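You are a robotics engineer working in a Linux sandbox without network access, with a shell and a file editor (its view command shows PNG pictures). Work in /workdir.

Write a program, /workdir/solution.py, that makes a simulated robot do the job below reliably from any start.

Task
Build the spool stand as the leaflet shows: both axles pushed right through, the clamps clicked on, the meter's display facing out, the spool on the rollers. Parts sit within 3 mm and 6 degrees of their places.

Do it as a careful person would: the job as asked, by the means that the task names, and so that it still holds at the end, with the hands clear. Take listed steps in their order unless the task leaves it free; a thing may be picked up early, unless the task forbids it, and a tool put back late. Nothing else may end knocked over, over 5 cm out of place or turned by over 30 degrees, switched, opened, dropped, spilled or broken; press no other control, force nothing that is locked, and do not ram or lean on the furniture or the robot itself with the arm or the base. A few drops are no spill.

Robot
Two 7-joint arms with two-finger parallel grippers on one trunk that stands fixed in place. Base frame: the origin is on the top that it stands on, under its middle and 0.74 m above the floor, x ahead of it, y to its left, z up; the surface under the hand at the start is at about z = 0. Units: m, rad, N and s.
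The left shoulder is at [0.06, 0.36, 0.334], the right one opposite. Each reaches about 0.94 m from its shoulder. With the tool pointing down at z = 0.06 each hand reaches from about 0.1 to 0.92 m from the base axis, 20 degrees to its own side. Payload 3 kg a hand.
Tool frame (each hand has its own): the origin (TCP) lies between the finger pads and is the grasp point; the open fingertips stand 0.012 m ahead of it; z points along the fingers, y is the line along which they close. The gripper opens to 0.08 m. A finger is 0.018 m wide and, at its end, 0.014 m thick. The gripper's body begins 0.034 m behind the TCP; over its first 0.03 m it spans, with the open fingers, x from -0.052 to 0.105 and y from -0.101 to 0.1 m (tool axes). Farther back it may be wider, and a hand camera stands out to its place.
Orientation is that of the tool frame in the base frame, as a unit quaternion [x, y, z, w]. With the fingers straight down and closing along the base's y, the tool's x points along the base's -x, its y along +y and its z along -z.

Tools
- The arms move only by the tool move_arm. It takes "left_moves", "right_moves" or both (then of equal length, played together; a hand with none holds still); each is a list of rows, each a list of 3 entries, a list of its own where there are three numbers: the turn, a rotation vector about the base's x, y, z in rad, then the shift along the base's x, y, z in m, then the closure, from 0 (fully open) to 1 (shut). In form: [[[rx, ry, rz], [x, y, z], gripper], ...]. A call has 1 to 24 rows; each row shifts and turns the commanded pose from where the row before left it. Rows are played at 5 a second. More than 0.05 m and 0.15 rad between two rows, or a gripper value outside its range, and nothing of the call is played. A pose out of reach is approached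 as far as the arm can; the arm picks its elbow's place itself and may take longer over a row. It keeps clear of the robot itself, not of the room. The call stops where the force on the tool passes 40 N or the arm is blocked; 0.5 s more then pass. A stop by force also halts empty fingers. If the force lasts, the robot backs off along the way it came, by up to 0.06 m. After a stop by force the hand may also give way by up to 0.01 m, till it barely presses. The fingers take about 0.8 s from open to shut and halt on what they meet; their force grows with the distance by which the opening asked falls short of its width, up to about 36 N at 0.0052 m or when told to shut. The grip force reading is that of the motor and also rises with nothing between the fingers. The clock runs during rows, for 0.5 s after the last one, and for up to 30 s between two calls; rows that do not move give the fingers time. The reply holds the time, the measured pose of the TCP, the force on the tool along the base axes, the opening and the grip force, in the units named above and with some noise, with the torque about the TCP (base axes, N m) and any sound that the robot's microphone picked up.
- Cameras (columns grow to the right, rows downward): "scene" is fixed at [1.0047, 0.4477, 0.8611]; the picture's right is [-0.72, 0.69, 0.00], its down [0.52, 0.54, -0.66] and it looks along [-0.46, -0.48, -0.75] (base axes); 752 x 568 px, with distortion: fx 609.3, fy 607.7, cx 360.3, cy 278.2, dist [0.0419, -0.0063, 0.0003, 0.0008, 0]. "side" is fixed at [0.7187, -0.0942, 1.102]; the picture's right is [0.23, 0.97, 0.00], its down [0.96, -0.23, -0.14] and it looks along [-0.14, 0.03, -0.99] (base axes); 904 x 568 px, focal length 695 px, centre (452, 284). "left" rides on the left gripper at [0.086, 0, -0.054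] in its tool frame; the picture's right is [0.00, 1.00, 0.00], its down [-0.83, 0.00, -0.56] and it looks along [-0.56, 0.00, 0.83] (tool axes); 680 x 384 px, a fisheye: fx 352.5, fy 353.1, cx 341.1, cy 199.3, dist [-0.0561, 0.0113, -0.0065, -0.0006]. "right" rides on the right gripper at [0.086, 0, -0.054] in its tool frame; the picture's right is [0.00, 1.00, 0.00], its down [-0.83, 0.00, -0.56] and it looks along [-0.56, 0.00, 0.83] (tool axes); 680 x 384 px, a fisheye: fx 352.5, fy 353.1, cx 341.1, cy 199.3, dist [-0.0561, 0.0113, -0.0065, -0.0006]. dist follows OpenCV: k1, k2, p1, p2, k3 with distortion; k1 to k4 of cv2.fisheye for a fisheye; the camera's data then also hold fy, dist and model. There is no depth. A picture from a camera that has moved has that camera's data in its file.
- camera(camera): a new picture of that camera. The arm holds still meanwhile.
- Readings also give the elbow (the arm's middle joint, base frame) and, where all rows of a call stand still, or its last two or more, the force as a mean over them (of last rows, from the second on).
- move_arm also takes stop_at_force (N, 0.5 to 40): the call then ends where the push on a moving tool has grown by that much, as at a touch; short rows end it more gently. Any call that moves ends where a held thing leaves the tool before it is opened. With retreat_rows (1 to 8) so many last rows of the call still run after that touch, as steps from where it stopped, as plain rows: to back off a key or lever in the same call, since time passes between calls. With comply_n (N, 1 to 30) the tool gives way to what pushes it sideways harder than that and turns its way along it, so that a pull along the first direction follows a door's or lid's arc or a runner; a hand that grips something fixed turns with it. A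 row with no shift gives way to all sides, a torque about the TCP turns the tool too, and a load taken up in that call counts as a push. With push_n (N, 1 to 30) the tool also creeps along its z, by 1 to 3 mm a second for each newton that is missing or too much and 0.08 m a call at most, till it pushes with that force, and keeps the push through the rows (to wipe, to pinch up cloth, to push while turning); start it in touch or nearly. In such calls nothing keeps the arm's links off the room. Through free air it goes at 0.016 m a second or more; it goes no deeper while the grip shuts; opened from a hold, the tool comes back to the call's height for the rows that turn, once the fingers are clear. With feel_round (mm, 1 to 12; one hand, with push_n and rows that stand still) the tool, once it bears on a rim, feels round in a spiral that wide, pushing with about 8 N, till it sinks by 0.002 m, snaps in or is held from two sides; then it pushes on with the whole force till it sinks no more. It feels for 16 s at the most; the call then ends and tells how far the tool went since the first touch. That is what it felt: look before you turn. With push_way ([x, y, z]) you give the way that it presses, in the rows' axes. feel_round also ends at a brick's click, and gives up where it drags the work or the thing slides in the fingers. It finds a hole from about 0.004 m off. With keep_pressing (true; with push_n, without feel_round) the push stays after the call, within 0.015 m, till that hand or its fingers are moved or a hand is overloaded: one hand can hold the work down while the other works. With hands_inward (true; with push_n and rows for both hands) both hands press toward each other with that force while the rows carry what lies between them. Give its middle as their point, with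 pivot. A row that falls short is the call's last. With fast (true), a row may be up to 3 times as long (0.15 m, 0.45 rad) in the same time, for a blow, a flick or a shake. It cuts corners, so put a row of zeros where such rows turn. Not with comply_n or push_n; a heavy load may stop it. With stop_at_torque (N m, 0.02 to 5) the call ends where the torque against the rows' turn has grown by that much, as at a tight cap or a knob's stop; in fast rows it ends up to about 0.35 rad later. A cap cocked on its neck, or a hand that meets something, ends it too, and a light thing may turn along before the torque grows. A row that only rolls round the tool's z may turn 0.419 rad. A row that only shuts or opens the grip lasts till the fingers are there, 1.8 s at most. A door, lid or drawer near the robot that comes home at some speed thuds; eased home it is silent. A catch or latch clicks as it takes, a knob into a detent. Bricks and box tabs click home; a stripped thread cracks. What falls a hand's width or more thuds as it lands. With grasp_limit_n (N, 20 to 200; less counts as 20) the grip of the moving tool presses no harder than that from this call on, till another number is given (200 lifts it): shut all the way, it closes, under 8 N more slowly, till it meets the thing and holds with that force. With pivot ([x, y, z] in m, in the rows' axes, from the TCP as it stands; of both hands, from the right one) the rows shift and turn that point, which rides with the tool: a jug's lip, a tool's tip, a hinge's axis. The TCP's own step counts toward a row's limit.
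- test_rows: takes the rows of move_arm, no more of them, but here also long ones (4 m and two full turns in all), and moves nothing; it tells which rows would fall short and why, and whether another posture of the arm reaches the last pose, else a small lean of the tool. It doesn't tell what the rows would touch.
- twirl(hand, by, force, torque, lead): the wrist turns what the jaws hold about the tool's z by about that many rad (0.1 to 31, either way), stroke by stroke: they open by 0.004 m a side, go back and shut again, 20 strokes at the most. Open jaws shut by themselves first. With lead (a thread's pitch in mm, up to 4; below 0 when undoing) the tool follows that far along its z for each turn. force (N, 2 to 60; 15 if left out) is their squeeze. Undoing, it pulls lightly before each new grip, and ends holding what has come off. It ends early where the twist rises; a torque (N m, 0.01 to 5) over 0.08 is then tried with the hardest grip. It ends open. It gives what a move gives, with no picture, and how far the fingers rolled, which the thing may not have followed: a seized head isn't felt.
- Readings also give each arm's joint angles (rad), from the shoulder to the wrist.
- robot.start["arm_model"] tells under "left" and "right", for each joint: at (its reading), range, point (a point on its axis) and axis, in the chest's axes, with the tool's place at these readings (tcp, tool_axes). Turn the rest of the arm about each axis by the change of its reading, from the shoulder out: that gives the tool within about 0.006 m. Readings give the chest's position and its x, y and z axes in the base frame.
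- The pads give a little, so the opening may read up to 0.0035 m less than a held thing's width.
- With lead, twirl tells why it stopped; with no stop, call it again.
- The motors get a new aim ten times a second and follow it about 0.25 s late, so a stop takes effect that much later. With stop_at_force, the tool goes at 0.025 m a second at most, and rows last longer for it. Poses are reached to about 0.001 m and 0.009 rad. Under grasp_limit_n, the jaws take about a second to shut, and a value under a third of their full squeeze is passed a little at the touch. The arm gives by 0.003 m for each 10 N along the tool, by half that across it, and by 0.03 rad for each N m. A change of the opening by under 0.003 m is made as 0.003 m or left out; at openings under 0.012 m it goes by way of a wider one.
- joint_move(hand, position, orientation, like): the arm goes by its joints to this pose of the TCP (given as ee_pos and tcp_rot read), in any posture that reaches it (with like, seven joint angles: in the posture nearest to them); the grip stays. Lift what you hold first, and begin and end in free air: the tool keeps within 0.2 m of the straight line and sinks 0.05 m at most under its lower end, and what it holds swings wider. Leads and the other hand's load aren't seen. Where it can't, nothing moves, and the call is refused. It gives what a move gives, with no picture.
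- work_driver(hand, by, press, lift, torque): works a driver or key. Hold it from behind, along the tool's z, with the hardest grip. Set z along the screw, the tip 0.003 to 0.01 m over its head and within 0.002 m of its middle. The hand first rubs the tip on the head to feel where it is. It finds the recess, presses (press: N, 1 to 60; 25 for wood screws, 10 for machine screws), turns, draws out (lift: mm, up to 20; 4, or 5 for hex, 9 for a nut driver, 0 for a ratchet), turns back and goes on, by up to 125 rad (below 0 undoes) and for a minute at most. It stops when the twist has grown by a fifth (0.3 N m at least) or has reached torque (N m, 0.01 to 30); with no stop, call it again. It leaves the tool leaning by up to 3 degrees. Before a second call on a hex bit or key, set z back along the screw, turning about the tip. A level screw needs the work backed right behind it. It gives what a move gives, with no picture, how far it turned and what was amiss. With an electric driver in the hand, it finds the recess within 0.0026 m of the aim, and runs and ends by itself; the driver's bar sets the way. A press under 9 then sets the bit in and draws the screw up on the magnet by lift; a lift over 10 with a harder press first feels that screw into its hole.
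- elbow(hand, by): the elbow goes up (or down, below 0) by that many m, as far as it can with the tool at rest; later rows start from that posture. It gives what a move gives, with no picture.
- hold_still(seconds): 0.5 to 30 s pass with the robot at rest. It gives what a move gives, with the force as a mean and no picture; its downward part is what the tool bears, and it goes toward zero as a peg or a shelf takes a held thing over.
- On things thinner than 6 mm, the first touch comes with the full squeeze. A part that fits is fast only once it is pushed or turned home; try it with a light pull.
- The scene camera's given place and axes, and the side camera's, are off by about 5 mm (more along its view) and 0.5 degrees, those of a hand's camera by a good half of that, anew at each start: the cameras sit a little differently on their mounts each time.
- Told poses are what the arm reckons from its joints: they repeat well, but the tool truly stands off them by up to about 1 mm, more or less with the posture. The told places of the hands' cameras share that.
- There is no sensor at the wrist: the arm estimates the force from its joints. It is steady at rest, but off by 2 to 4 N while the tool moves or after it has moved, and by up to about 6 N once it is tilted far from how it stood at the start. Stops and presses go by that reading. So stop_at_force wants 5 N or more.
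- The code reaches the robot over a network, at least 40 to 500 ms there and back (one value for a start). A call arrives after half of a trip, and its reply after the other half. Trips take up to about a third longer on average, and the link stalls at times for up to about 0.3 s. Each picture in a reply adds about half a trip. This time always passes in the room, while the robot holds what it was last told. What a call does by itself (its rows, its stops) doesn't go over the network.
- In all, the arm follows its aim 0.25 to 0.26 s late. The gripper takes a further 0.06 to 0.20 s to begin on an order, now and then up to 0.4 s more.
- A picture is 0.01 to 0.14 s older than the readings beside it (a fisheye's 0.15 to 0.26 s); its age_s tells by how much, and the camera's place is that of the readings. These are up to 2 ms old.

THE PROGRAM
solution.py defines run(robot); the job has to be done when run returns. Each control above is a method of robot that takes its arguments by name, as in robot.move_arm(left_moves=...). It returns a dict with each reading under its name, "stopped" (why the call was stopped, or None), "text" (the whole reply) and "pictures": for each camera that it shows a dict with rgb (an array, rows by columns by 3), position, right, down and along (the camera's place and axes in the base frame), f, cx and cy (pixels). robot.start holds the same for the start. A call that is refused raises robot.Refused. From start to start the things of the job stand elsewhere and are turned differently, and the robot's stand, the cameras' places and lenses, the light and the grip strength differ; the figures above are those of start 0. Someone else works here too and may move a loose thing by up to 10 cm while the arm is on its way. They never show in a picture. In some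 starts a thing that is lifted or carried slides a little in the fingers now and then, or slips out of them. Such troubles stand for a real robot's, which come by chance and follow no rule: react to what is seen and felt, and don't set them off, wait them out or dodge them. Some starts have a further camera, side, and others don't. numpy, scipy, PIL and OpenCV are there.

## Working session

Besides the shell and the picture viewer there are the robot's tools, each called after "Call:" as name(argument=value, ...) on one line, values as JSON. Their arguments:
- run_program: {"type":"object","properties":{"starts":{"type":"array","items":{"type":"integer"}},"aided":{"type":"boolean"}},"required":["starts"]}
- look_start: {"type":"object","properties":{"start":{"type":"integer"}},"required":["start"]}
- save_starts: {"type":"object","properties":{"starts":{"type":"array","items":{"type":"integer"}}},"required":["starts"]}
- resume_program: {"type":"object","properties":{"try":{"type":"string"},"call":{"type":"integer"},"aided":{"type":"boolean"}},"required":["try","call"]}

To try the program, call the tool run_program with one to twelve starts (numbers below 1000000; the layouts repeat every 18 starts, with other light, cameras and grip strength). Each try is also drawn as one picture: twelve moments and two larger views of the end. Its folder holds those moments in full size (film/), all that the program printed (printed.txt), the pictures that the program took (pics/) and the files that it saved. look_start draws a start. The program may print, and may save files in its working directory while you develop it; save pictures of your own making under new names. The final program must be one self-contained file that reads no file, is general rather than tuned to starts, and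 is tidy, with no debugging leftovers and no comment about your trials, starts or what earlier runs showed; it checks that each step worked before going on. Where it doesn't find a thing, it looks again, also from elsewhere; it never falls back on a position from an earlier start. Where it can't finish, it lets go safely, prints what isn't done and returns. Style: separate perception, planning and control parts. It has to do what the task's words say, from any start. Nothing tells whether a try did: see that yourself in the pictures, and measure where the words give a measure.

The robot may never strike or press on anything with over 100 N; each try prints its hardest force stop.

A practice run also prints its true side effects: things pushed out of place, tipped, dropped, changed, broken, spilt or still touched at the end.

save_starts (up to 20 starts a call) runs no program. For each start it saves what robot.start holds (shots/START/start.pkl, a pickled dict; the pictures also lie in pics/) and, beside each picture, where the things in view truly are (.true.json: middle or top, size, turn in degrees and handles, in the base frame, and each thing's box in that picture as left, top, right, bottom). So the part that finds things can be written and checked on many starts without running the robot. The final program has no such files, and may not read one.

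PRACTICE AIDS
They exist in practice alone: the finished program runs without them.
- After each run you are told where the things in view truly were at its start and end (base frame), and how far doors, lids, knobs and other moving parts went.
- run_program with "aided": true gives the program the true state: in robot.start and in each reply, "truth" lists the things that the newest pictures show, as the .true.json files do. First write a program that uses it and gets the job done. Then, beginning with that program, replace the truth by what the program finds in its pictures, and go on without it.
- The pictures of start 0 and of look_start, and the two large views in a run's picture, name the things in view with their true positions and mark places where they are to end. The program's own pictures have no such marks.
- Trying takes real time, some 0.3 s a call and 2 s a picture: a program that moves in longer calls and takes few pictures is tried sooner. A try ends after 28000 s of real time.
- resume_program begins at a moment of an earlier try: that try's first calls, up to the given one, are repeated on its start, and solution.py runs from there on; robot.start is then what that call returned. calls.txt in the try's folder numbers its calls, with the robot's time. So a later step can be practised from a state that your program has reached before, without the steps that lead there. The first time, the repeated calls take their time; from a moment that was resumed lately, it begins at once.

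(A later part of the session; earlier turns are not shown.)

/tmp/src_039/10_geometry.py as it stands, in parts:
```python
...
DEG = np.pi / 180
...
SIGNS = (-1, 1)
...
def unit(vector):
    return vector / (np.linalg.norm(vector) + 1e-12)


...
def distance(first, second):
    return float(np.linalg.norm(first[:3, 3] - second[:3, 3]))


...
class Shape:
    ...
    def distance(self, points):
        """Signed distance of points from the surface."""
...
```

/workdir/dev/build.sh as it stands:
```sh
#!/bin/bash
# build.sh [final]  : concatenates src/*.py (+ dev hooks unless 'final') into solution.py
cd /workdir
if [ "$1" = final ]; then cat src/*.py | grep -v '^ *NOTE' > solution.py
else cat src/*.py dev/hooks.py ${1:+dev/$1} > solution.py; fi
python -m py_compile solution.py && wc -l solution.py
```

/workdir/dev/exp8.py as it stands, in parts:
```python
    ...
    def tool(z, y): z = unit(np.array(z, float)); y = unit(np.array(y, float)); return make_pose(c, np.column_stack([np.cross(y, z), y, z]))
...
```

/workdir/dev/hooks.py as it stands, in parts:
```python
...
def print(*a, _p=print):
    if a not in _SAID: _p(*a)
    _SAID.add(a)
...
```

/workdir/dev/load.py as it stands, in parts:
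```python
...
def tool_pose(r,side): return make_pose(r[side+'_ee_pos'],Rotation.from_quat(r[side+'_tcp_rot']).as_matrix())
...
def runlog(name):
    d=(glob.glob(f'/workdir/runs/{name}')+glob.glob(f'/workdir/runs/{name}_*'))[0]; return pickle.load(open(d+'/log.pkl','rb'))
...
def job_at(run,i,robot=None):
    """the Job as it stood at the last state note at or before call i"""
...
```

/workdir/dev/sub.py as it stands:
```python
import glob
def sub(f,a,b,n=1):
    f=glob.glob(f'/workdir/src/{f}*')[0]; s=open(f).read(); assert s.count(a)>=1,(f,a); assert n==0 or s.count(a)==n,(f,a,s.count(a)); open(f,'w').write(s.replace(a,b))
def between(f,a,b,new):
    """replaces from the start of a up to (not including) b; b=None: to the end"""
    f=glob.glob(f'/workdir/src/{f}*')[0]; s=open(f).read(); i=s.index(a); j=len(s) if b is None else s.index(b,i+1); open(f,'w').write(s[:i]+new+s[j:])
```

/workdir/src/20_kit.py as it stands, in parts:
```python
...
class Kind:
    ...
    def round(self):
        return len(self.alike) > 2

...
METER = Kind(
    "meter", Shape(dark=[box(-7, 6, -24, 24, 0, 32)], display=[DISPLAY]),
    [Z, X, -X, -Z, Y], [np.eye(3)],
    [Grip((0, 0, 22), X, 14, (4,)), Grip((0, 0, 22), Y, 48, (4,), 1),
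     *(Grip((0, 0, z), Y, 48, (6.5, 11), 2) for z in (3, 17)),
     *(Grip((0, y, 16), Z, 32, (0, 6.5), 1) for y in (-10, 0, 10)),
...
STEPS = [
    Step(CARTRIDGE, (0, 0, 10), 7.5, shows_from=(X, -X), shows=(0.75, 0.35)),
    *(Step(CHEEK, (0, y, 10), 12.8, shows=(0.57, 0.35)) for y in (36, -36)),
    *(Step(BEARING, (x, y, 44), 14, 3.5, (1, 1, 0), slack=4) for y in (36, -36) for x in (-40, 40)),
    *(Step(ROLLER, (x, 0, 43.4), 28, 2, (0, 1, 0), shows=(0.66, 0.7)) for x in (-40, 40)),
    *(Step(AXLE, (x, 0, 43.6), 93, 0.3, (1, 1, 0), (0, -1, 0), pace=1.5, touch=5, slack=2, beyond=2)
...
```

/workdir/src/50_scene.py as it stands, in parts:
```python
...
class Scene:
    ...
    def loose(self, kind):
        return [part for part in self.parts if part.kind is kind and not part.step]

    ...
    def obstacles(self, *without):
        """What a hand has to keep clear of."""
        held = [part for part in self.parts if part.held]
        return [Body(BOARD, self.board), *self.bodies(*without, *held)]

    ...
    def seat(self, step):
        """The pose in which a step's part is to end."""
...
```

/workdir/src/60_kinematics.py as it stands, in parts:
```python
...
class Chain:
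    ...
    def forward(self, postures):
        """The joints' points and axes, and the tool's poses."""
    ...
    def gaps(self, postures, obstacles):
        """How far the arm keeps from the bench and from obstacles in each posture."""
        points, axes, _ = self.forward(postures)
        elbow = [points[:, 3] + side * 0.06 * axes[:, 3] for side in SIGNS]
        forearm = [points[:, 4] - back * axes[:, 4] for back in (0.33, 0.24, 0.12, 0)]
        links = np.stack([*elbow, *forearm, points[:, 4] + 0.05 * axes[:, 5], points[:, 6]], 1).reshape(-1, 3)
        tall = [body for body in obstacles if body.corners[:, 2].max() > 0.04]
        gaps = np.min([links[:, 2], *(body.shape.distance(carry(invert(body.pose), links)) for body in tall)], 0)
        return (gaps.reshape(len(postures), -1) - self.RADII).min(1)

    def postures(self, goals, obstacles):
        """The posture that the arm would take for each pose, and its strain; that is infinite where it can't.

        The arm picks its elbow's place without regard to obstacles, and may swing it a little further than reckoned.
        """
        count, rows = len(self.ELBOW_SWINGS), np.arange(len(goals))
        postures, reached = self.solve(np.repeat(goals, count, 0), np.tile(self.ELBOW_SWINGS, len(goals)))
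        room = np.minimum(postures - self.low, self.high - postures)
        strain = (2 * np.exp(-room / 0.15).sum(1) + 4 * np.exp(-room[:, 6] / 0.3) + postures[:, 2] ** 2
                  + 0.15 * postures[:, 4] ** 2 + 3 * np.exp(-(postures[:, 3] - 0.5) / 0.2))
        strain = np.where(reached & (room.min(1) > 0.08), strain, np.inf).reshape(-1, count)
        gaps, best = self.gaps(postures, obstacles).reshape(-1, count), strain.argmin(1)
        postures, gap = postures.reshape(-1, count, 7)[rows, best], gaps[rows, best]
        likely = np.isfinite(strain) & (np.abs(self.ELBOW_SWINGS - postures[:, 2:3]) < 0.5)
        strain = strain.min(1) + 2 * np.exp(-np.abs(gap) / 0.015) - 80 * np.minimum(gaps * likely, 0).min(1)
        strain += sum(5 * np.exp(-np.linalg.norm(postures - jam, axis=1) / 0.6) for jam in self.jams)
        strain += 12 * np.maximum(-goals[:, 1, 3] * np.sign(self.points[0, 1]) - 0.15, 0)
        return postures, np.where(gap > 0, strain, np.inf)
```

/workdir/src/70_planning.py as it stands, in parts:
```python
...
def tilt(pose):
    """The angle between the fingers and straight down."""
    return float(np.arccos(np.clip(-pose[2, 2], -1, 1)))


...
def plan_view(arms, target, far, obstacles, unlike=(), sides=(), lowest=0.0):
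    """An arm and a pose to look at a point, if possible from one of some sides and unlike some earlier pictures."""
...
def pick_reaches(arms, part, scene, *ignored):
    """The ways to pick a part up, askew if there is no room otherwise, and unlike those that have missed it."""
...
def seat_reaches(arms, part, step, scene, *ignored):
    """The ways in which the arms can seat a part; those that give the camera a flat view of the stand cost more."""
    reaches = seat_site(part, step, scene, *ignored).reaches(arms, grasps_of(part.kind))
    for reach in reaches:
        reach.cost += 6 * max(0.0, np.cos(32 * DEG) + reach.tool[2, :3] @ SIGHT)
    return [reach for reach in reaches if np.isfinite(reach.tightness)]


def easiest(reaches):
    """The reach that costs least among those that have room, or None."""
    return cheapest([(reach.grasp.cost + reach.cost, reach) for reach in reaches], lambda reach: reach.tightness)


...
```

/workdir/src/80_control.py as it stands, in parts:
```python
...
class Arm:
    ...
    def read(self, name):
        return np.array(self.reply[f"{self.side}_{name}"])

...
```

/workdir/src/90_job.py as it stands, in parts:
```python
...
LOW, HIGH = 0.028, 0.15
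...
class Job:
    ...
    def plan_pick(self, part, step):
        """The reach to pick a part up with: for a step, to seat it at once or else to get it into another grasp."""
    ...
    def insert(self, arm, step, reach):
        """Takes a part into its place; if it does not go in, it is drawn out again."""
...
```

Call:
run_program(starts=[200,201,203])

```text
start 200: the program ran to its end; ended at 955 s after 485 calls; force stops 0; side effects: none; picture: runs/040_start200/film.png
truly, at the start (base frame, m): side cheek middle [0.55, -0.405, 0.027], turned 90.0 degrees; side cheek middle [0.55, -0.343, 0.027], turned 90.0 degrees; red bearing middle [0.589, -0.265, 0.019], turned 0.0 degrees; red bearing middle [0.589, -0.205, 0.019], turned 0.0 degrees; red bearing middle [0.519, -0.265, 0.019], turned 0.0 degrees; red bearing middle [0.519, -0.205, 0.019], turned 0.0 degrees; flanged roller middle [0.429, -0.235, 0.026], turned 0.0 degrees; knobbed axle middle [0.594, 0.222, 0.021], turned 0.0 degrees; flanged roller middle [0.359, -0.235, 0.026], turned 0.0 degrees; knobbed axle middle [0.534, 0.222, 0.021], turned 0.0 degrees; desiccant cartridge middle [0.57, -0.135, 0.022], turned 90.0 degrees; humidity meter middle [0.602, 0.447, 0.021], turned -90.0 degrees; filament guide middle [0.42, -0.135, 0.048], turned 90.0 degrees; sample spool middle [0.41, 0.32, 0.08], turned -144.0 degrees; bearing clamp middle [0.395, -0.405, 0.022], turned 90.0 degrees; bearing clamp middle [0.395, -0.343, 0.022], turned 90.0 degrees
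truly, at the end (base frame, m): side cheek middle [0.5, -0.046, 0.037], turned -90.0 degrees; side cheek middle [0.5, 0.026, 0.037], turned 90.0 degrees; red bearing middle [0.539, -0.046, 0.052], turned 0.0 degrees; red bearing middle [0.54, 0.026, 0.052], turned 0.0 degrees; red bearing middle [0.46, -0.046, 0.052], turned 0.0 degrees; red bearing middle [0.461, 0.026, 0.052], turned 0.0 degrees; flanged roller middle [0.46, -0.009, 0.051], turned 0.0 degrees; knobbed axle middle [0.54, -0.006, 0.051], turned -1.0 degrees; flanged roller middle [0.54, -0.009, 0.051], turned 0.0 degrees; knobbed axle middle [0.46, -0.005, 0.051], turned -1.0 degrees; desiccant cartridge middle [0.5, -0.01, 0.032], turned 90.0 degrees; humidity meter middle [0.602, 0.447, 0.021], turned -90.0 degrees; filament guide middle [0.415, -0.01, 0.058], turned 90.0 degrees; sample spool middle [0.41, 0.32, 0.08], turned -180.0 degrees; bearing clamp middle [0.5, -0.046, 0.058], turned 90.0 degrees; bearing clamp middle [0.5, 0.026, 0.058], turned 90.0 degrees
cartridge: the cartridge is not where it was
meter: there is no way to get at the meter
meter: there is no way to get at the meter
meter: there is no way to get at the meter
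meter: there is no way to get at the meter
Stopped: the meter could not be put in. Not done: meter, spool.

start 201: the program ran to its end; ended at 932 s after 459 calls; force stops 0; side effects: none; picture: runs/040_start201/film.png
truly, at the start (base frame, m): side cheek middle [0.55, -0.405, 0.027], turned 90.0 degrees; side cheek middle [0.55, -0.343, 0.027], turned 90.0 degrees; red bearing middle [0.589, -0.265, 0.019], turned 0.0 degrees; red bearing middle [0.589, -0.205, 0.019], turned 0.0 degrees; red bearing middle [0.519, -0.265, 0.019], turned 0.0 degrees; red bearing middle [0.519, -0.205, 0.019], turned 0.0 degrees; flanged roller middle [0.429, -0.235, 0.026], turned 0.0 degrees; knobbed axle middle [0.594, 0.222, 0.021], turned 0.0 degrees; flanged roller middle [0.359, -0.235, 0.026], turned 0.0 degrees; knobbed axle middle [0.534, 0.222, 0.021], turned 0.0 degrees; desiccant cartridge middle [0.57, -0.135, 0.022], turned 90.0 degrees; humidity meter middle [0.612, 0.458, 0.007], turned -136.0 degrees; filament guide middle [0.42, -0.135, 0.048], turned 90.0 degrees; sample spool middle [0.41, 0.32, 0.08], turned -134.0 degrees; bearing clamp middle [0.395, -0.405, 0.022], turned 90.0 degrees; bearing clamp middle [0.395, -0.343, 0.022], turned 90.0 degrees
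truly, at the end (base frame, m): side cheek middle [0.5, -0.046, 0.037], turned -90.0 degrees; side cheek middle [0.5, 0.026, 0.037], turned 90.0 degrees; red bearing middle [0.54, -0.046, 0.052], turned 180.0 degrees; red bearing middle [0.541, 0.025, 0.052], turned 0.0 degrees; red bearing middle [0.46, -0.046, 0.052], turned -1.0 degrees; red bearing middle [0.46, 0.026, 0.052], turned 0.0 degrees; flanged roller middle [0.46, -0.01, 0.051], turned -1.0 degrees; knobbed axle middle [0.541, -0.007, 0.051], turned 0.0 degrees; flanged roller middle [0.541, -0.01, 0.051], turned 0.0 degrees; knobbed axle middle [0.46, -0.006, 0.051], turned -1.0 degrees; desiccant cartridge middle [0.501, -0.01, 0.032], turned 90.0 degrees; humidity meter middle [0.612, 0.458, 0.007], turned -136.0 degrees; filament guide middle [0.415, -0.01, 0.058], turned 90.0 degrees; sample spool middle [0.41, 0.32, 0.08], turned -111.0 degrees; bearing clamp middle [0.5, -0.046, 0.058], turned 90.0 degrees; bearing clamp middle [0.5, 0.026, 0.058], turned 90.0 degrees
meter: there is no way to get at the meter
meter: there is no way to get at the meter
meter: there is no way to get at the meter
meter: there is no way to get at the meter
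Stopped: the meter could not be put in. Not done: meter, spool.

start 203: the program ran to its end; ended at 821 s after 480 calls; force stops 0; side effects: none; picture: runs/040_start203/film.png
truly, at the start (base frame, m): side cheek middle [0.55, -0.455, 0.027], turned 90.0 degrees; side cheek middle [0.55, -0.393, 0.027], turned 90.0 degrees; red bearing middle [0.589, -0.315, 0.019], turned 0.0 degrees; red bearing middle [0.589, -0.255, 0.019], turned 0.0 degrees; red bearing middle [0.519, -0.315, 0.019], turned 0.0 degrees; red bearing middle [0.519, -0.255, 0.019], turned 0.0 degrees; flanged roller middle [0.429, -0.285, 0.026], turned 0.0 degrees; knobbed axle middle [0.594, 0.172, 0.021], turned 0.0 degrees; flanged roller middle [0.359, -0.285, 0.026], turned 0.0 degrees; knobbed axle middle [0.534, 0.172, 0.021], turned 0.0 degrees; desiccant cartridge middle [0.57, -0.185, 0.022], turned 90.0 degrees; humidity meter middle [0.618, 0.302, 0.024], turned 173.0 degrees; filament guide middle [0.42, -0.185, 0.048], turned 90.0 degrees; sample spool middle [0.41, 0.27, 0.08], turned -140.0 degrees; bearing clamp middle [0.395, -0.455, 0.022], turned 90.0 degrees; bearing clamp middle [0.395, -0.393, 0.022], turned 90.0 degrees
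truly, at the end (base frame, m): side cheek middle [0.5, -0.097, 0.036], turned 90.0 degrees; side cheek middle [0.499, -0.025, 0.036], turned 90.0 degrees; red bearing middle [0.54, -0.097, 0.052], turned 0.0 degrees; red bearing middle [0.54, -0.025, 0.052], turned 0.0 degrees; red bearing middle [0.459, -0.097, 0.052], turned 0.0 degrees; red bearing middle [0.459, -0.025, 0.052], turned 0.0 degrees; flanged roller middle [0.459, -0.06, 0.051], turned 0.0 degrees; knobbed axle middle [0.54, -0.057, 0.051], turned 180.0 degrees; flanged roller middle [0.54, -0.06, 0.051], turned 0.0 degrees; knobbed axle middle [0.459, -0.057, 0.051], turned 0.0 degrees; desiccant cartridge middle [0.499, -0.06, 0.032], turned 90.0 degrees; humidity meter middle [0.583, -0.06, 0.034], turned 90.0 degrees; filament guide middle [0.415, -0.061, 0.058], turned 90.0 degrees; sample spool middle [0.5, -0.061, 0.122], turned 2.0 degrees; bearing clamp middle [0.5, -0.097, 0.058], turned 90.0 degrees; bearing clamp middle [0.499, -0.025, 0.058], turned 90.0 degrees
cartridge: the cartridge slipped out of the hand
```

```bash
cd /workdir && export OMP_NUM_THREADS=1 && tail -40 runs/040_start200/calls.txt | cut -c1-140; cat > /tmp/t2.py <<'E'
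import sys; sys.path.insert(0,'/workdir/dev')
from load import *
import glob
for name in sys.argv[1:]:
    log,notes=runlog(name); i=[n[0] for n in notes if n[1]=='state' and n[4]==13][-1]
    job,_=job_at(name,i); s=job.scene; part=s.loose(METER)[0]; step=STEPS[14]
    for a in job.arms: a.load=None
    picks=pick_reaches(job.arms,part,s); seats=seat_reaches(job.arms,part,step,s); e=easiest(picks); r=job.plan_pick(part,step)
    print(name,np.round(part.middle,3),'picks',len(picks),'easiest',e and (round(e.cost,1),e.tightness),'seats',len(seats),'plan',bool(r))
E
python /tmp/t2.py 039_start38 037_start93 034_start74 034_start75
```

```text
446 829.6 s camera
447 833.7 s test_rows
448 835.7 s move_arm
449 836.6 s elbow
450 836.7 s camera
451 837.1 s test_rows
452 840.9 s move_arm
453 841.8 s elbow
454 841.8 s camera
455 869.4 s test_rows
456 873.4 s move_arm
457 874.3 s elbow
458 874.4 s camera
459 874.6 s test_rows
460 880.0 s move_arm
461 882.4 s move_arm
462 883.3 s elbow
463 883.4 s camera
464 883.9 s test_rows
465 887.5 s move_arm
466 888.5 s elbow
467 888.7 s camera
468 888.9 s test_rows
469 892.7 s move_arm
470 892.8 s camera
471 893.0 s test_rows
472 898.4 s move_arm
473 899.3 s elbow
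474 899.4 s camera
475 916.6 s test_rows
476 918.8 s move_arm
477 919.9 s elbow
478 920.0 s camera
479 920.3 s test_rows
480 922.9 s move_arm
481 923.8 s elbow
482 923.9 s camera
483 951.7 s test_rows
484 954.1 s move_arm
485 955.0 s elbow
039_start38 [0.6  0.45 0.02] picks 0 easiest None seats 24 plan False
037_start93 [0.61 0.46 0.01] picks 0 easiest None seats 24 plan False
034_start74 [0.6  0.45 0.02] picks 7 easiest (np.float64(10.1), 0.0) seats 24 plan True
034_start75 [0.61 0.46 0.01] picks 0 easiest None seats 24 plan False
```

View /workdir/runs/040_start200/film.png

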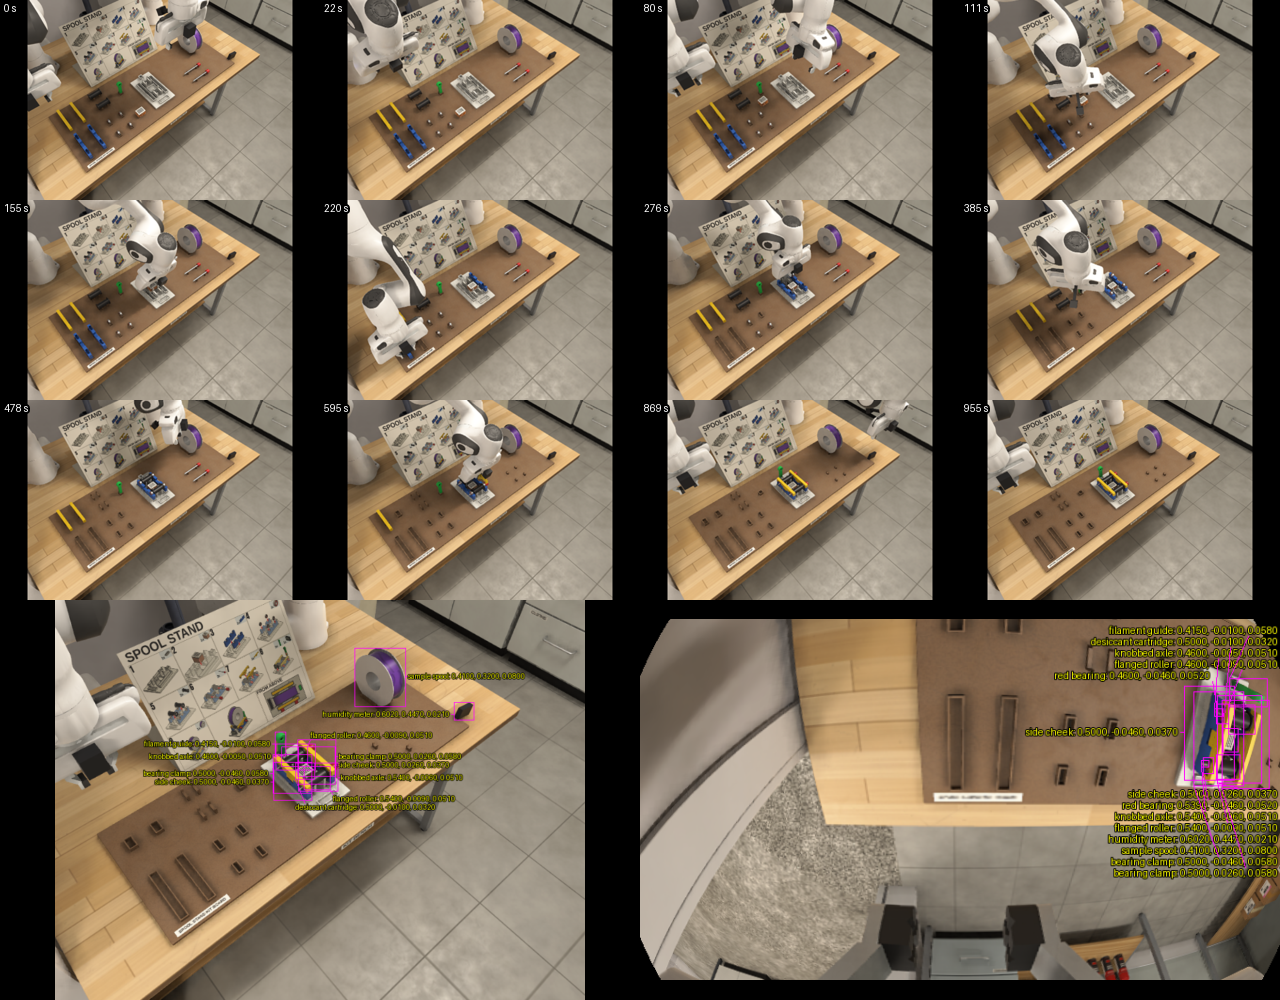

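```bash
cd /workdir && export OMP_NUM_THREADS=1 && python - <<'E'
import sys; sys.path.insert(0,'/workdir/dev')
from load import *
job,_=job_at('039_start38',100)
for a in job.arms:
    q=np.array([[0,0.3,0,2.0,0,1.0,0]]); P,A,T=a.chain.forward(q)
    print(a.side,'axis5 along forearm: %.2f'%(A[0,4]@unit(P[0,4]-P[0,3])),'axis4',A[0,3],'axis6',A[0,5])
E
```

```text
left axis5 along forearm: -0.98 axis4 [0. 1. 0.] axis6 [0. 1. 0.]
right axis5 along forearm: 0.98 axis4 [ 0.  1. -0.] axis6 [0. 1. 0.]
```

```bash
cd /workdir && export OMP_NUM_THREADS=1 && python - <<'E'
import sys; sys.path.insert(0,'/workdir/dev')
from sub import *
sub('60','''        forearm = [points[:, 4] - back * axes[:, 4] for back in (0.33, 0.24, 0.12, 0)]
''','''        along = axes[:, 4] * np.sign(self.axes[4] @ (self.points[4] - self.points[3]))
        forearm = [points[:, 4] - back * along for back in (0.33, 0.24, 0.12, 0)]
''')
E
cat > /tmp/el5.py <<'E'
import sys; sys.path.insert(0,'/workdir/dev')
from load import *
G=dict(globals()); exec(open('/tmp/src_039/60_kinematics.py').read(),G); Old=G['Chain']
for name in sys.argv[1:]:
    name=name.split('/')[-1]; log,notes=runlog(name); job,_=job_at(name,100); O=job.scene.obstacles(); out=[]
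    for a in job.arms:
        I=[i for i,(m,k,r) in enumerate(log) if m=='move_arm' and a.side+'_moves' in k]
        T=np.array([tool_pose(log[i][2],a.side) for i in I]); old=Old.__new__(Old); old.__dict__=a.chain.__dict__
        s=a.chain.postures(T,O)[1]; s0=old.postures(T,O)[1]; ok=np.isfinite(s)&np.isfinite(s0)
        out.append('%s n%d inf new/old %d/%d dstrain %s'%(a.side,len(I),np.isinf(s).sum(),np.isinf(s0).sum(),np.percentile((s[ok]-s0[ok]),[0,50,95,100])))
    print(name,*out)
E
python /tmp/t2.py 039_start38 037_start93 034_start74 034_start75 & python /tmp/el5.py runs/037* runs/033_start6[0-9]; wait
```

```text
037_start101 left n81 inf new/old 0/0 dstrain [-0.03 -0.    0.    0.  ] right n311 inf new/old 0/0 dstrain [-0.48  0.    0.    0.38]
037_start106 left n87 inf new/old 0/0 dstrain [-0.02  0.    0.    0.  ] right n291 inf new/old 0/0 dstrain [-0.04  0.    0.    0.03]
037_start80 left n125 inf new/old 9/7 dstrain [-0.01  0.    0.    0.  ] right n186 inf new/old 0/0 dstrain [-0.01  0.    1.25  4.8 ]
037_start82 left n145 inf new/old 0/0 dstrain [-0.17  0.    0.    0.  ] right n317 inf new/old 0/0 dstrain [-0.13  0.    0.08  4.31]
037_start83 left n48 inf new/old 0/0 dstrain [-0. -0.  0.  0.] right n365 inf new/old 0/0 dstrain [-0.47  0.    0.    0.44]
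037_start87 left n47 inf new/old 0/0 dstrain [-0. -0.  0.  0.] right n252 inf new/old 0/0 dstrain [-0.04  0.    0.    2.73]
037_start89 left n168 inf new/old 7/7 dstrain [-0.15  0.    0.    0.  ] right n255 inf new/old 8/8 dstrain [-0.03  0.    2.07  4.89]
037_start90 left n72 inf new/old 3/3 dstrain [-0.01  0.    0.    0.  ] right n98 inf new/old 7/3 dstrain [-0.    0.    0.    1.04]
037_start91 left n146 inf new/old 0/0 dstrain [-0.15  0.    0.    0.  ] right n200 inf new/old 0/0 dstrain [-0.05  0.    1.02  4.11]
037_start93 left n136 inf new/old 6/6 dstrain [-0.14  0.    0.    1.05] right n329 inf new/old 0/0 dstrain [-0.02  0.    1.27  5.36]
037_start95 left n141 inf new/old 9/9 dstrain [-0.  0.  0.  0.] right n341 inf new/old 9/9 dstrain [-0.19  0.    0.08  2.75]
037_start96 left n157 inf new/old 5/5 dstrain [-0.18  0.    0.    0.  ] right n233 inf new/old 2/0 dstrain [-0.14  0.    2.96  6.39]
033_start60 left n148 inf new/old 0/0 dstrain [-0.02  0.    0.    0.  ] right n250 inf new/old 4/2 dstrain [-0.    0.    1.21  6.25]
033_start61 left n123 inf new/old 0/0 dstrain [-0.01  0.    0.    0.  ] right n194 inf new/old 2/0 dstrain [-0.    0.    1.31  4.36]
033_start62 left n100 inf new/old 0/0 dstrain [-0.01  0.    0.    0.  ] right n197 inf new/old 2/1 dstrain [-0.17  0.    1.49  4.62]
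033_start63 left n71 inf new/old 0/0 dstrain [-0.01  0.    0.    0.  ] right n219 inf new/old 1/0 dstrain [-0.    0.    0.19  4.73]
033_start64 left n112 inf new/old 0/0 dstrain [-0.02  0.    0.    0.  ] right n261 inf new/old 4/3 dstrain [-0.    0.    0.73  4.77]
033_start65 left n44 inf new/old 0/0 dstrain [-0.03  0.    0.    0.  ] right n237 inf new/old 2/0 dstrain [-0.26  0.    0.    0.37]
033_start66 left n104 inf new/old 0/0 dstrain [-0.09  0.    0.    0.  ] right n183 inf new/old 2/1 dstrain [-0.    0.    1.21  4.28]
033_start67 left n106 inf new/old 0/0 dstrain [-0.01  0.    0.    0.  ] right n180 inf new/old 4/3 dstrain [-0.    0.    1.49  4.77]
033_start68 left n77 inf new/old 0/0 dstrain [-0.01  0.    0.    0.  ] right n200 inf new/old 3/0 dstrain [-0.02  0.    1.3   4.69]
033_start69 left n5 inf new/old 0/0 dstrain [-0. -0. -0. -0.] right n223 inf new/old 1/0 dstrain [-0.    0.    0.01  2.81]
039_start38 [0.6  0.45 0.02] picks 105 easiest (np.float64(0.4), 0.0) seats 42 plan True
037_start93 [0.61 0.46 0.01] picks 130 easiest (np.float64(0.4), 0.3) seats 42 plan True
034_start74 [0.6  0.45 0.02] picks 110 easiest (np.float64(0.4), 0.0) seats 42 plan True
034_start75 [0.61 0.46 0.01] picks 127 easiest (np.float64(0.5), 1.5) seats 42 plan True
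```

```bash
cd /workdir && export OMP_NUM_THREADS=1 && cat > /tmp/el6.py <<'E'
import sys; sys.path.insert(0,'/workdir/dev')
from load import *
G=dict(globals()); exec(open('/tmp/src_039/60_kinematics.py').read(),G); Old=G['Chain']
def short(r):
    if not r: return None
    g=r.grasp.grip; return '%s%s%d%s tilt%d yaw%d c%.1f'%(r.arm.side[0],'XYZ'[np.abs(g.axis).argmax()],g.width,tuple(g.spot),tilt(r.tool)/DEG,np.degrees(np.arctan2(r.tool[1,0],r.tool[0,0])),r.cost)
for name in sys.argv[1:]:
    name=name.split('/')[-1]; log,notes=runlog(name); ends={}
    for n in notes:
        if n[1]=='state': ends[n[4]]=n[0]
    for k in (1,2,3,7,11,12):
        res=[]
        for cls in (Old,Chain):
            job,_=job_at(name,ends[k-1]); s=job.scene; step=STEPS[k]
            for a in job.arms: a.chain.__class__=cls
            part=min(s.loose(step.kind),key=lambda p:distance(p.pose,s.seat(step))); r=job.plan_pick(part,step)
            arm,pose=plan_view([r.arm],part.middle,0.22+part.shape.radius,s.obstacles(),sides=np.outer(SIGNS,r.tool[:3,1]),lowest=HIGH)
            res.append((short(r),np.round(pose[:3,3]*1000).astype(int).tolist()))
        if res[0][0].split(' c')[0]!=res[1][0].split(' c')[0] or res[0][1]!=res[1][1]: print(name,k,step.kind.name,*res[0],'=>',*res[1],flush=True)
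E
python /tmp/el6.py 037_start96 033_start60 033_start61 > /tmp/f1.txt & python /tmp/el6.py 037_start91 037_start106 033_start69; wait; cat /tmp/f1.txt
```

```text
037_start91 2 cheek rY12(40, 0, 29) tilt0 yaw179 c0.3 [504, -327, 209] => rX47(36.35, 0, 34.5) tilt0 yaw89 c0.6 [457, -407, 209]
037_start96 2 cheek rY12(40, 0, 29) tilt0 yaw-85 c0.4 [543, -403, 206] => rY12(40, 0, 29) tilt0 yaw94 c0.5 [543, -403, 206]
033_start60 2 cheek rY12(40, 0, 29) tilt0 yaw-84 c0.3 [547, -402, 208] => rY12(40, 0, 29) tilt0 yaw95 c0.5 [547, -402, 208]
033_start61 2 cheek rY12(40, 0, 29) tilt0 yaw-179 c0.3 [505, -327, 207] => rX47(36.35, 0, 34.5) tilt0 yaw90 c0.6 [459, -407, 207]Traceback (most recent call last):
  File "/tmp/el6.py", line 14, in <module>
    job,_=job_at(name,ends[k-1]); s=job.scene; step=STEPS[k]
                      ~~~~^^^^^
KeyError: 10
```

```bash
cd /workdir && export OMP_NUM_THREADS=1 && python - <<'E'
import sys; sys.path.insert(0,'/workdir/dev')
from sub import *
sub('60',"- 80 * np.minimum(gaps * likely, 0).min(1)","- 30 * np.clip(gaps * likely, -0.04, 0).min(1)")
E
python /tmp/el6.py 037_start96 033_start60 033_start61 033_start64 > /tmp/f1.txt & python /tmp/el6.py 037_start91 037_start106 033_start68 037_start80; wait; cat /tmp/f1.txt; dev/build.sh final; cp -r src /tmp/src_041
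```

```text
2379 solution.py
Traceback (most recent call last):
  File "/tmp/el6.py", line 14, in <module>
    job,_=job_at(name,ends[k-1]); s=job.scene; step=STEPS[k]
                      ~~~~^^^^^
KeyError: 10
```

Call:
run_program(starts=[218,219,204,205,206,207])

```text
start 218: the program ran to its end; ended at 816 s after 461 calls; force stops 0; side effects: none; picture: runs/041_start218/film.png
truly, at the start (base frame, m): side cheek middle [0.55, -0.405, 0.027], turned 90.0 degrees; side cheek middle [0.55, -0.343, 0.027], turned 90.0 degrees; red bearing middle [0.589, -0.265, 0.019], turned 0.0 degrees; red bearing middle [0.589, -0.205, 0.019], turned 0.0 degrees; red bearing middle [0.519, -0.265, 0.019], turned 0.0 degrees; red bearing middle [0.519, -0.205, 0.019], turned 0.0 degrees; flanged roller middle [0.429, -0.235, 0.026], turned 0.0 degrees; knobbed axle middle [0.594, 0.222, 0.021], turned 0.0 degrees; flanged roller middle [0.359, -0.235, 0.026], turned 0.0 degrees; knobbed axle middle [0.534, 0.222, 0.021], turned 0.0 degrees; desiccant cartridge middle [0.57, -0.135, 0.022], turned 90.0 degrees; humidity meter middle [0.602, 0.447, 0.021], turned -90.0 degrees; filament guide middle [0.42, -0.135, 0.048], turned 90.0 degrees; sample spool middle [0.41, 0.32, 0.08], turned -144.0 degrees; bearing clamp middle [0.395, -0.405, 0.022], turned 90.0 degrees; bearing clamp middle [0.395, -0.343, 0.022], turned 90.0 degrees
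truly, at the end (base frame, m): side cheek middle [0.5, -0.046, 0.036], turned 90.0 degrees; side cheek middle [0.5, 0.026, 0.036], turned 90.0 degrees; red bearing middle [0.54, -0.046, 0.052], turned 0.0 degrees; red bearing middle [0.54, 0.026, 0.052], turned -179.0 degrees; red bearing middle [0.46, -0.046, 0.052], turned -180.0 degrees; red bearing middle [0.459, 0.026, 0.052], turned 0.0 degrees; flanged roller middle [0.459, -0.01, 0.051], turned 0.0 degrees; knobbed axle middle [0.54, -0.006, 0.051], turned 0.0 degrees; flanged roller middle [0.541, -0.01, 0.051], turned 0.0 degrees; knobbed axle middle [0.459, -0.006, 0.051], turned -1.0 degrees; desiccant cartridge middle [0.5, -0.01, 0.032], turned 90.0 degrees; humidity meter middle [0.583, -0.01, 0.034], turned 91.0 degrees; filament guide middle [0.415, -0.01, 0.058], turned 90.0 degrees; sample spool middle [0.5, -0.009, 0.122], turned 0.0 degrees; bearing clamp middle [0.5, -0.046, 0.058], turned 90.0 degrees; bearing clamp middle [0.5, 0.026, 0.058], turned 90.0 degrees
bearing: the bearing did not go in
roller: the roller is not where it was

start 219: the program ran to its end; ended at 977 s after 562 calls; force stops 0; side effects: none; picture: runs/041_start219/film.png
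truly, at the start (base frame, m): side cheek middle [0.55, -0.405, 0.027], turned 90.0 degrees; side cheek middle [0.55, -0.343, 0.027], turned 90.0 degrees; red bearing middle [0.589, -0.265, 0.019], turned 0.0 degrees; red bearing middle [0.589, -0.205, 0.019], turned 0.0 degrees; red bearing middle [0.519, -0.265, 0.019], turned 0.0 degrees; red bearing middle [0.519, -0.205, 0.019], turned 0.0 degrees; flanged roller middle [0.429, -0.235, 0.026], turned 0.0 degrees; knobbed axle middle [0.594, 0.222, 0.021], turned 0.0 degrees; flanged roller middle [0.359, -0.235, 0.026], turned 0.0 degrees; knobbed axle middle [0.534, 0.222, 0.021], turned 0.0 degrees; desiccant cartridge middle [0.57, -0.135, 0.022], turned 90.0 degrees; humidity meter middle [0.612, 0.458, 0.007], turned -136.0 degrees; filament guide middle [0.42, -0.135, 0.048], turned 90.0 degrees; sample spool middle [0.41, 0.32, 0.08], turned -134.0 degrees; bearing clamp middle [0.395, -0.405, 0.022], turned 90.0 degrees; bearing clamp middle [0.395, -0.343, 0.022], turned 90.0 degrees
truly, at the end (base frame, m): side cheek middle [0.5, -0.046, 0.036], turned 90.0 degrees; side cheek middle [0.5, 0.026, 0.036], turned 90.0 degrees; red bearing middle [0.541, -0.046, 0.052], turned 0.0 degrees; red bearing middle [0.54, 0.026, 0.052], turned 0.0 degrees; red bearing middle [0.46, -0.046, 0.052], turned 0.0 degrees; red bearing middle [0.46, 0.026, 0.052], turned 0.0 degrees; flanged roller middle [0.459, -0.01, 0.051], turned -1.0 degrees; knobbed axle middle [0.541, -0.006, 0.051], turned 0.0 degrees; flanged roller middle [0.541, -0.01, 0.051], turned 0.0 degrees; knobbed axle middle [0.46, -0.006, 0.051], turned 0.0 degrees; desiccant cartridge middle [0.501, -0.01, 0.032], turned 90.0 degrees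; humidity meter middle [0.583, -0.01, 0.034], turned 90.0 degrees; filament guide middle [0.415, -0.01, 0.058], turned 90.0 degrees; sample spool middle [0.5, -0.01, 0.122], turned 1.0 degrees; bearing clamp middle [0.5, -0.046, 0.058], turned 90.0 degrees; bearing clamp middle [0.5, 0.026, 0.058], turned 90.0 degrees
cartridge: the cartridge slipped out of the hand
meter: the meter slipped out of the hand
meter: the meter has slid in the hand

start 204: the program ran to its end; ended at 794 s after 453 calls; force stops 0; side effects: none; picture: runs/041_start204/film.png
truly, at the start (base frame, m): side cheek middle [0.624, -0.448, 0.027], turned 5.0 degrees; side cheek middle [0.55, -0.343, 0.027], turned 90.0 degrees; red bearing middle [0.589, -0.265, 0.019], turned 0.0 degrees; red bearing middle [0.589, -0.205, 0.019], turned 0.0 degrees; red bearing middle [0.519, -0.265, 0.019], turned 0.0 degrees; red bearing middle [0.519, -0.205, 0.019], turned 0.0 degrees; flanged roller middle [0.429, -0.235, 0.026], turned 0.0 degrees; knobbed axle middle [0.594, 0.222, 0.021], turned 0.0 degrees; flanged roller middle [0.359, -0.235, 0.026], turned 0.0 degrees; knobbed axle middle [0.534, 0.222, 0.021], turned 0.0 degrees; desiccant cartridge middle [0.57, -0.135, 0.022], turned 90.0 degrees; humidity meter middle [0.5, 0.46, 0.016], turned -58.0 degrees; filament guide middle [0.42, -0.135, 0.048], turned 90.0 degrees; sample spool middle [0.41, 0.32, 0.08], turned -3.0 degrees; bearing clamp middle [0.395, -0.405, 0.022], turned 90.0 degrees; bearing clamp middle [0.395, -0.343, 0.022], turned 90.0 degrees
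truly, at the end (base frame, m): side cheek middle [0.5, -0.046, 0.036], turned -90.0 degrees; side cheek middle [0.5, 0.026, 0.036], turned 90.0 degrees; red bearing middle [0.54, -0.047, 0.052], turned 0.0 degrees; red bearing middle [0.54, 0.026, 0.052], turned 0.0 degrees; red bearing middle [0.46, -0.047, 0.052], turned 1.0 degrees; red bearing middle [0.459, 0.026, 0.052], turned 0.0 degrees; flanged roller middle [0.459, -0.01, 0.051], turned 0.0 degrees; knobbed axle middle [0.54, -0.006, 0.051], turned -180.0 degrees; flanged roller middle [0.541, -0.01, 0.051], turned 180.0 degrees; knobbed axle middle [0.459, -0.007, 0.051], turned 0.0 degrees; desiccant cartridge middle [0.5, -0.011, 0.032], turned 90.0 degrees; humidity meter middle [0.583, -0.01, 0.034], turned 90.0 degrees; filament guide middle [0.415, -0.01, 0.058], turned 90.0 degrees; sample spool middle [0.5, -0.009, 0.122], turned 0.0 degrees; bearing clamp middle [0.5, -0.046, 0.058], turned 90.0 degrees; bearing clamp middle [0.5, 0.026, 0.058], turned 90.0 degrees

start 205: the program ran to its end; ended at 760 s after 451 calls; force stops 0; side effects: none; picture: runs/041_start205/film.png
truly, at the start (base frame, m): side cheek middle [0.55, -0.405, 0.027], turned 90.0 degrees; side cheek middle [0.55, -0.343, 0.027], turned 90.0 degrees; red bearing middle [0.589, -0.265, 0.019], turned 0.0 degrees; red bearing middle [0.589, -0.205, 0.019], turned 0.0 degrees; red bearing middle [0.519, -0.265, 0.019], turned 0.0 degrees; red bearing middle [0.519, -0.205, 0.019], turned 0.0 degrees; flanged roller middle [0.429, -0.235, 0.026], turned 0.0 degrees; knobbed axle middle [0.595, 0.221, 0.021], turned 0.0 degrees; flanged roller middle [0.359, -0.235, 0.026], turned 0.0 degrees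; knobbed axle middle [0.535, 0.221, 0.021], turned 0.0 degrees; desiccant cartridge middle [0.57, -0.135, 0.022], turned 90.0 degrees; humidity meter middle [0.62, 0.355, 0.024], turned -16.0 degrees; filament guide middle [0.42, -0.135, 0.048], turned 90.0 degrees; sample spool middle [0.41, 0.32, 0.08], turned -140.0 degrees; bearing clamp middle [0.395, -0.405, 0.022], turned 90.0 degrees; bearing clamp middle [0.395, -0.343, 0.022], turned 90.0 degrees
truly, at the end (base frame, m): side cheek middle [0.5, -0.046, 0.036], turned 90.0 degrees; side cheek middle [0.5, 0.025, 0.036], turned 90.0 degrees; red bearing middle [0.54, -0.046, 0.052], turned 0.0 degrees; red bearing middle [0.54, 0.025, 0.052], turned -180.0 degrees; red bearing middle [0.459, -0.047, 0.052], turned 0.0 degrees; red bearing middle [0.459, 0.025, 0.052], turned 0.0 degrees; flanged roller middle [0.459, -0.011, 0.051], turned 0.0 degrees; knobbed axle middle [0.54, -0.007, 0.051], turned 0.0 degrees; flanged roller middle [0.54, -0.011, 0.051], turned 0.0 degrees; knobbed axle middle [0.459, -0.006, 0.051], turned 0.0 degrees; desiccant cartridge middle [0.5, -0.01, 0.032], turned 90.0 degrees; humidity meter middle [0.583, -0.011, 0.034], turned 90.0 degrees; filament guide middle [0.415, -0.011, 0.058], turned 90.0 degrees; sample spool middle [0.5, -0.01, 0.122], turned 0.0 degrees; bearing clamp middle [0.5, -0.046, 0.058], turned 90.0 degrees; bearing clamp middle [0.5, 0.025, 0.058], turned 90.0 degrees

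start 206: the program ran to its end; ended at 776 s after 439 calls; force stops 0; side effects: none; picture: runs/041_start206/film.png
truly, at the start (base frame, m): side cheek middle [0.55, -0.405, 0.027], turned 90.0 degrees; side cheek middle [0.55, -0.343, 0.027], turned 90.0 degrees; red bearing middle [0.589, -0.265, 0.019], turned 0.0 degrees; red bearing middle [0.589, -0.205, 0.019], turned 0.0 degrees; red bearing middle [0.519, -0.265, 0.019], turned 0.0 degrees; red bearing middle [0.519, -0.205, 0.019], turned 0.0 degrees; flanged roller middle [0.429, -0.235, 0.026], turned 0.0 degrees; knobbed axle middle [0.594, 0.222, 0.021], turned 0.0 degrees; flanged roller middle [0.359, -0.235, 0.026], turned 0.0 degrees; knobbed axle middle [0.534, 0.222, 0.021], turned 0.0 degrees; desiccant cartridge middle [0.57, -0.135, 0.022], turned 90.0 degrees; humidity meter middle [0.63, 0.393, 0.024], turned -139.0 degrees; filament guide middle [0.42, -0.135, 0.048], turned 90.0 degrees; sample spool middle [0.41, 0.32, 0.08], turned -139.0 degrees; bearing clamp middle [0.395, -0.405, 0.022], turned 90.0 degrees; bearing clamp middle [0.395, -0.343, 0.022], turned 90.0 degrees
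truly, at the end (base frame, m): side cheek middle [0.5, -0.046, 0.036], turned 90.0 degrees; side cheek middle [0.5, 0.026, 0.036], turned 90.0 degrees; red bearing middle [0.54, -0.046, 0.052], turned 0.0 degrees; red bearing middle [0.54, 0.026, 0.052], turned 0.0 degrees; red bearing middle [0.459, -0.046, 0.052], turned 0.0 degrees; red bearing middle [0.459, 0.026, 0.052], turned 0.0 degrees; flanged roller middle [0.459, -0.009, 0.051], turned 0.0 degrees; knobbed axle middle [0.54, -0.006, 0.051], turned 0.0 degrees; flanged roller middle [0.54, -0.01, 0.051], turned -180.0 degrees; knobbed axle middle [0.459, -0.006, 0.051], turned 0.0 degrees; desiccant cartridge middle [0.5, -0.01, 0.032], turned 90.0 degrees; humidity meter middle [0.583, -0.01, 0.034], turned 90.0 degrees; filament guide middle [0.415, -0.01, 0.058], turned 90.0 degrees; sample spool middle [0.5, -0.009, 0.122], turned 0.0 degrees; bearing clamp middle [0.5, -0.046, 0.058], turned 90.0 degrees; bearing clamp middle [0.5, 0.026, 0.058], turned 90.0 degrees

start 207: the program ran to its end; ended at 830 s after 479 calls; force stops 0; side effects: none; picture: runs/041_start207/film.png
truly, at the start (base frame, m): side cheek middle [0.55, -0.405, 0.027], turned 90.0 degrees; side cheek middle [0.623, -0.258, 0.027], turned -3.0 degrees; red bearing middle [0.589, -0.265, 0.019], turned 0.0 degrees; red bearing middle [0.589, -0.205, 0.019], turned 0.0 degrees; red bearing middle [0.519, -0.265, 0.019], turned 0.0 degrees; red bearing middle [0.519, -0.205, 0.019], turned 0.0 degrees; flanged roller middle [0.429, -0.235, 0.026], turned 0.0 degrees; knobbed axle middle [0.594, 0.222, 0.021], turned 0.0 degrees; flanged roller middle [0.359, -0.235, 0.026], turned 0.0 degrees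; knobbed axle middle [0.534, 0.222, 0.021], turned 0.0 degrees; desiccant cartridge middle [0.57, -0.135, 0.022], turned 90.0 degrees; humidity meter middle [0.602, 0.425, 0.024], turned 68.0 degrees; filament guide middle [0.42, -0.135, 0.048], turned 90.0 degrees; sample spool middle [0.41, 0.32, 0.08], turned -134.0 degrees; bearing clamp middle [0.395, -0.405, 0.022], turned 90.0 degrees; bearing clamp middle [0.395, -0.343, 0.022], turned 90.0 degrees
truly, at the end (base frame, m): side cheek middle [0.501, -0.046, 0.036], turned 90.0 degrees; side cheek middle [0.501, 0.026, 0.036], turned 90.0 degrees; red bearing middle [0.541, -0.046, 0.052], turned 0.0 degrees; red bearing middle [0.46, 0.026, 0.052], turned -1.0 degrees; red bearing middle [0.46, -0.046, 0.052], turned -1.0 degrees; red bearing middle [0.541, 0.026, 0.052], turned 0.0 degrees; flanged roller middle [0.46, -0.01, 0.051], turned -11.0 degrees; knobbed axle middle [0.541, -0.006, 0.051], turned 0.0 degrees; flanged roller middle [0.541, -0.01, 0.051], turned 0.0 degrees; knobbed axle middle [0.46, -0.006, 0.051], turned 0.0 degrees; desiccant cartridge middle [0.5, -0.01, 0.032], turned 90.0 degrees; humidity meter middle [0.583, -0.01, 0.034], turned 90.0 degrees; filament guide middle [0.416, -0.01, 0.058], turned 90.0 degrees; sample spool middle [0.5, -0.01, 0.122], turned 0.0 degrees; bearing clamp middle [0.501, -0.046, 0.058], turned 90.0 degrees; bearing clamp middle [0.501, 0.026, 0.058], turned 90.0 degrees
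bearing: the bearing is not where it was
```

View /workdir/runs/041_start207/film.png

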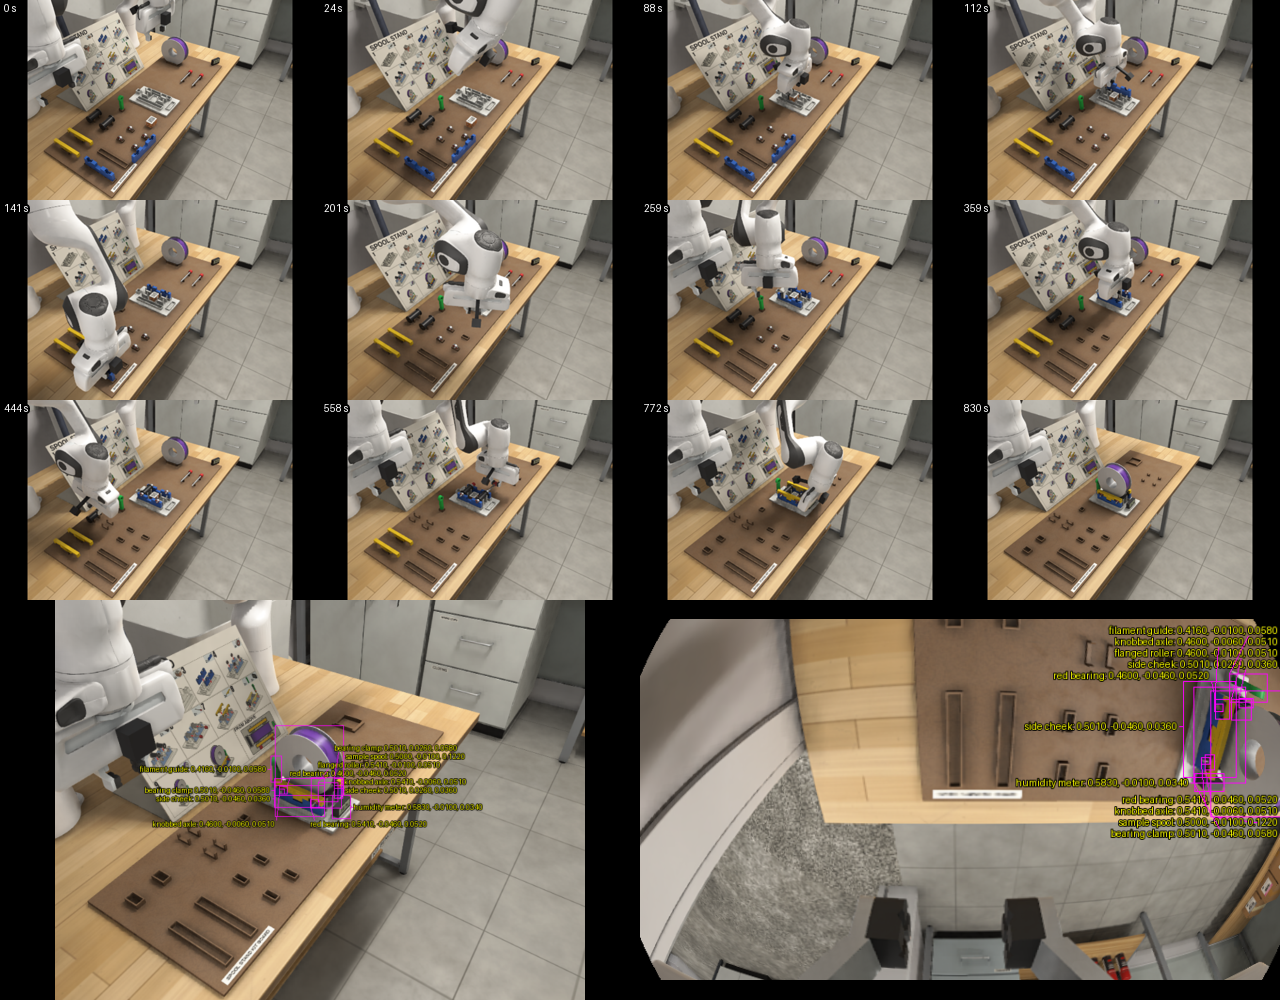

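```bash
cd /workdir; cp solution.py /tmp/final_041.py; ls runs/041_start207/pics | tail -6; ls runs/041_start207
```

```text
514_left.json
514_left.png
523_left.json
523_left.png
526_left.json
526_left.png
calls.txt
film
film.png
pics
printed.txt
solution.py
```

```bash
cd /workdir && python - <<'E'
import glob
from PIL import Image, ImageDraw
F=sorted(glob.glob('runs/041_start207/pics/*.png')); F=[f for f in F if int(f.split('/')[-1][:3])>440]
print([f.split('/')[-1] for f in F]); S=[F[0],F[len(F)//3],F[-3],F[-1]]
o=Image.new('RGB',(1360,768))
for k,f in enumerate(S): o.paste(Image.open(f),(k%2*680,k//2*384)); ImageDraw.Draw(o).text((k%2*680+4,k//2*384+4),f.split('/')[-1],fill=(255,0,255))
o.save('/tmp/s.png')
E
```

```text
['448_left.png', '451_left.png', '454_left.png', '457_left.png', '460_left.png', '465_left.png', '469_left.png', '477_left.png', '489_left.png', '493_left.png', '498_left.png', '501_left.png', '505_left.png', '514_left.png', '523_left.png', '526_left.png']
```

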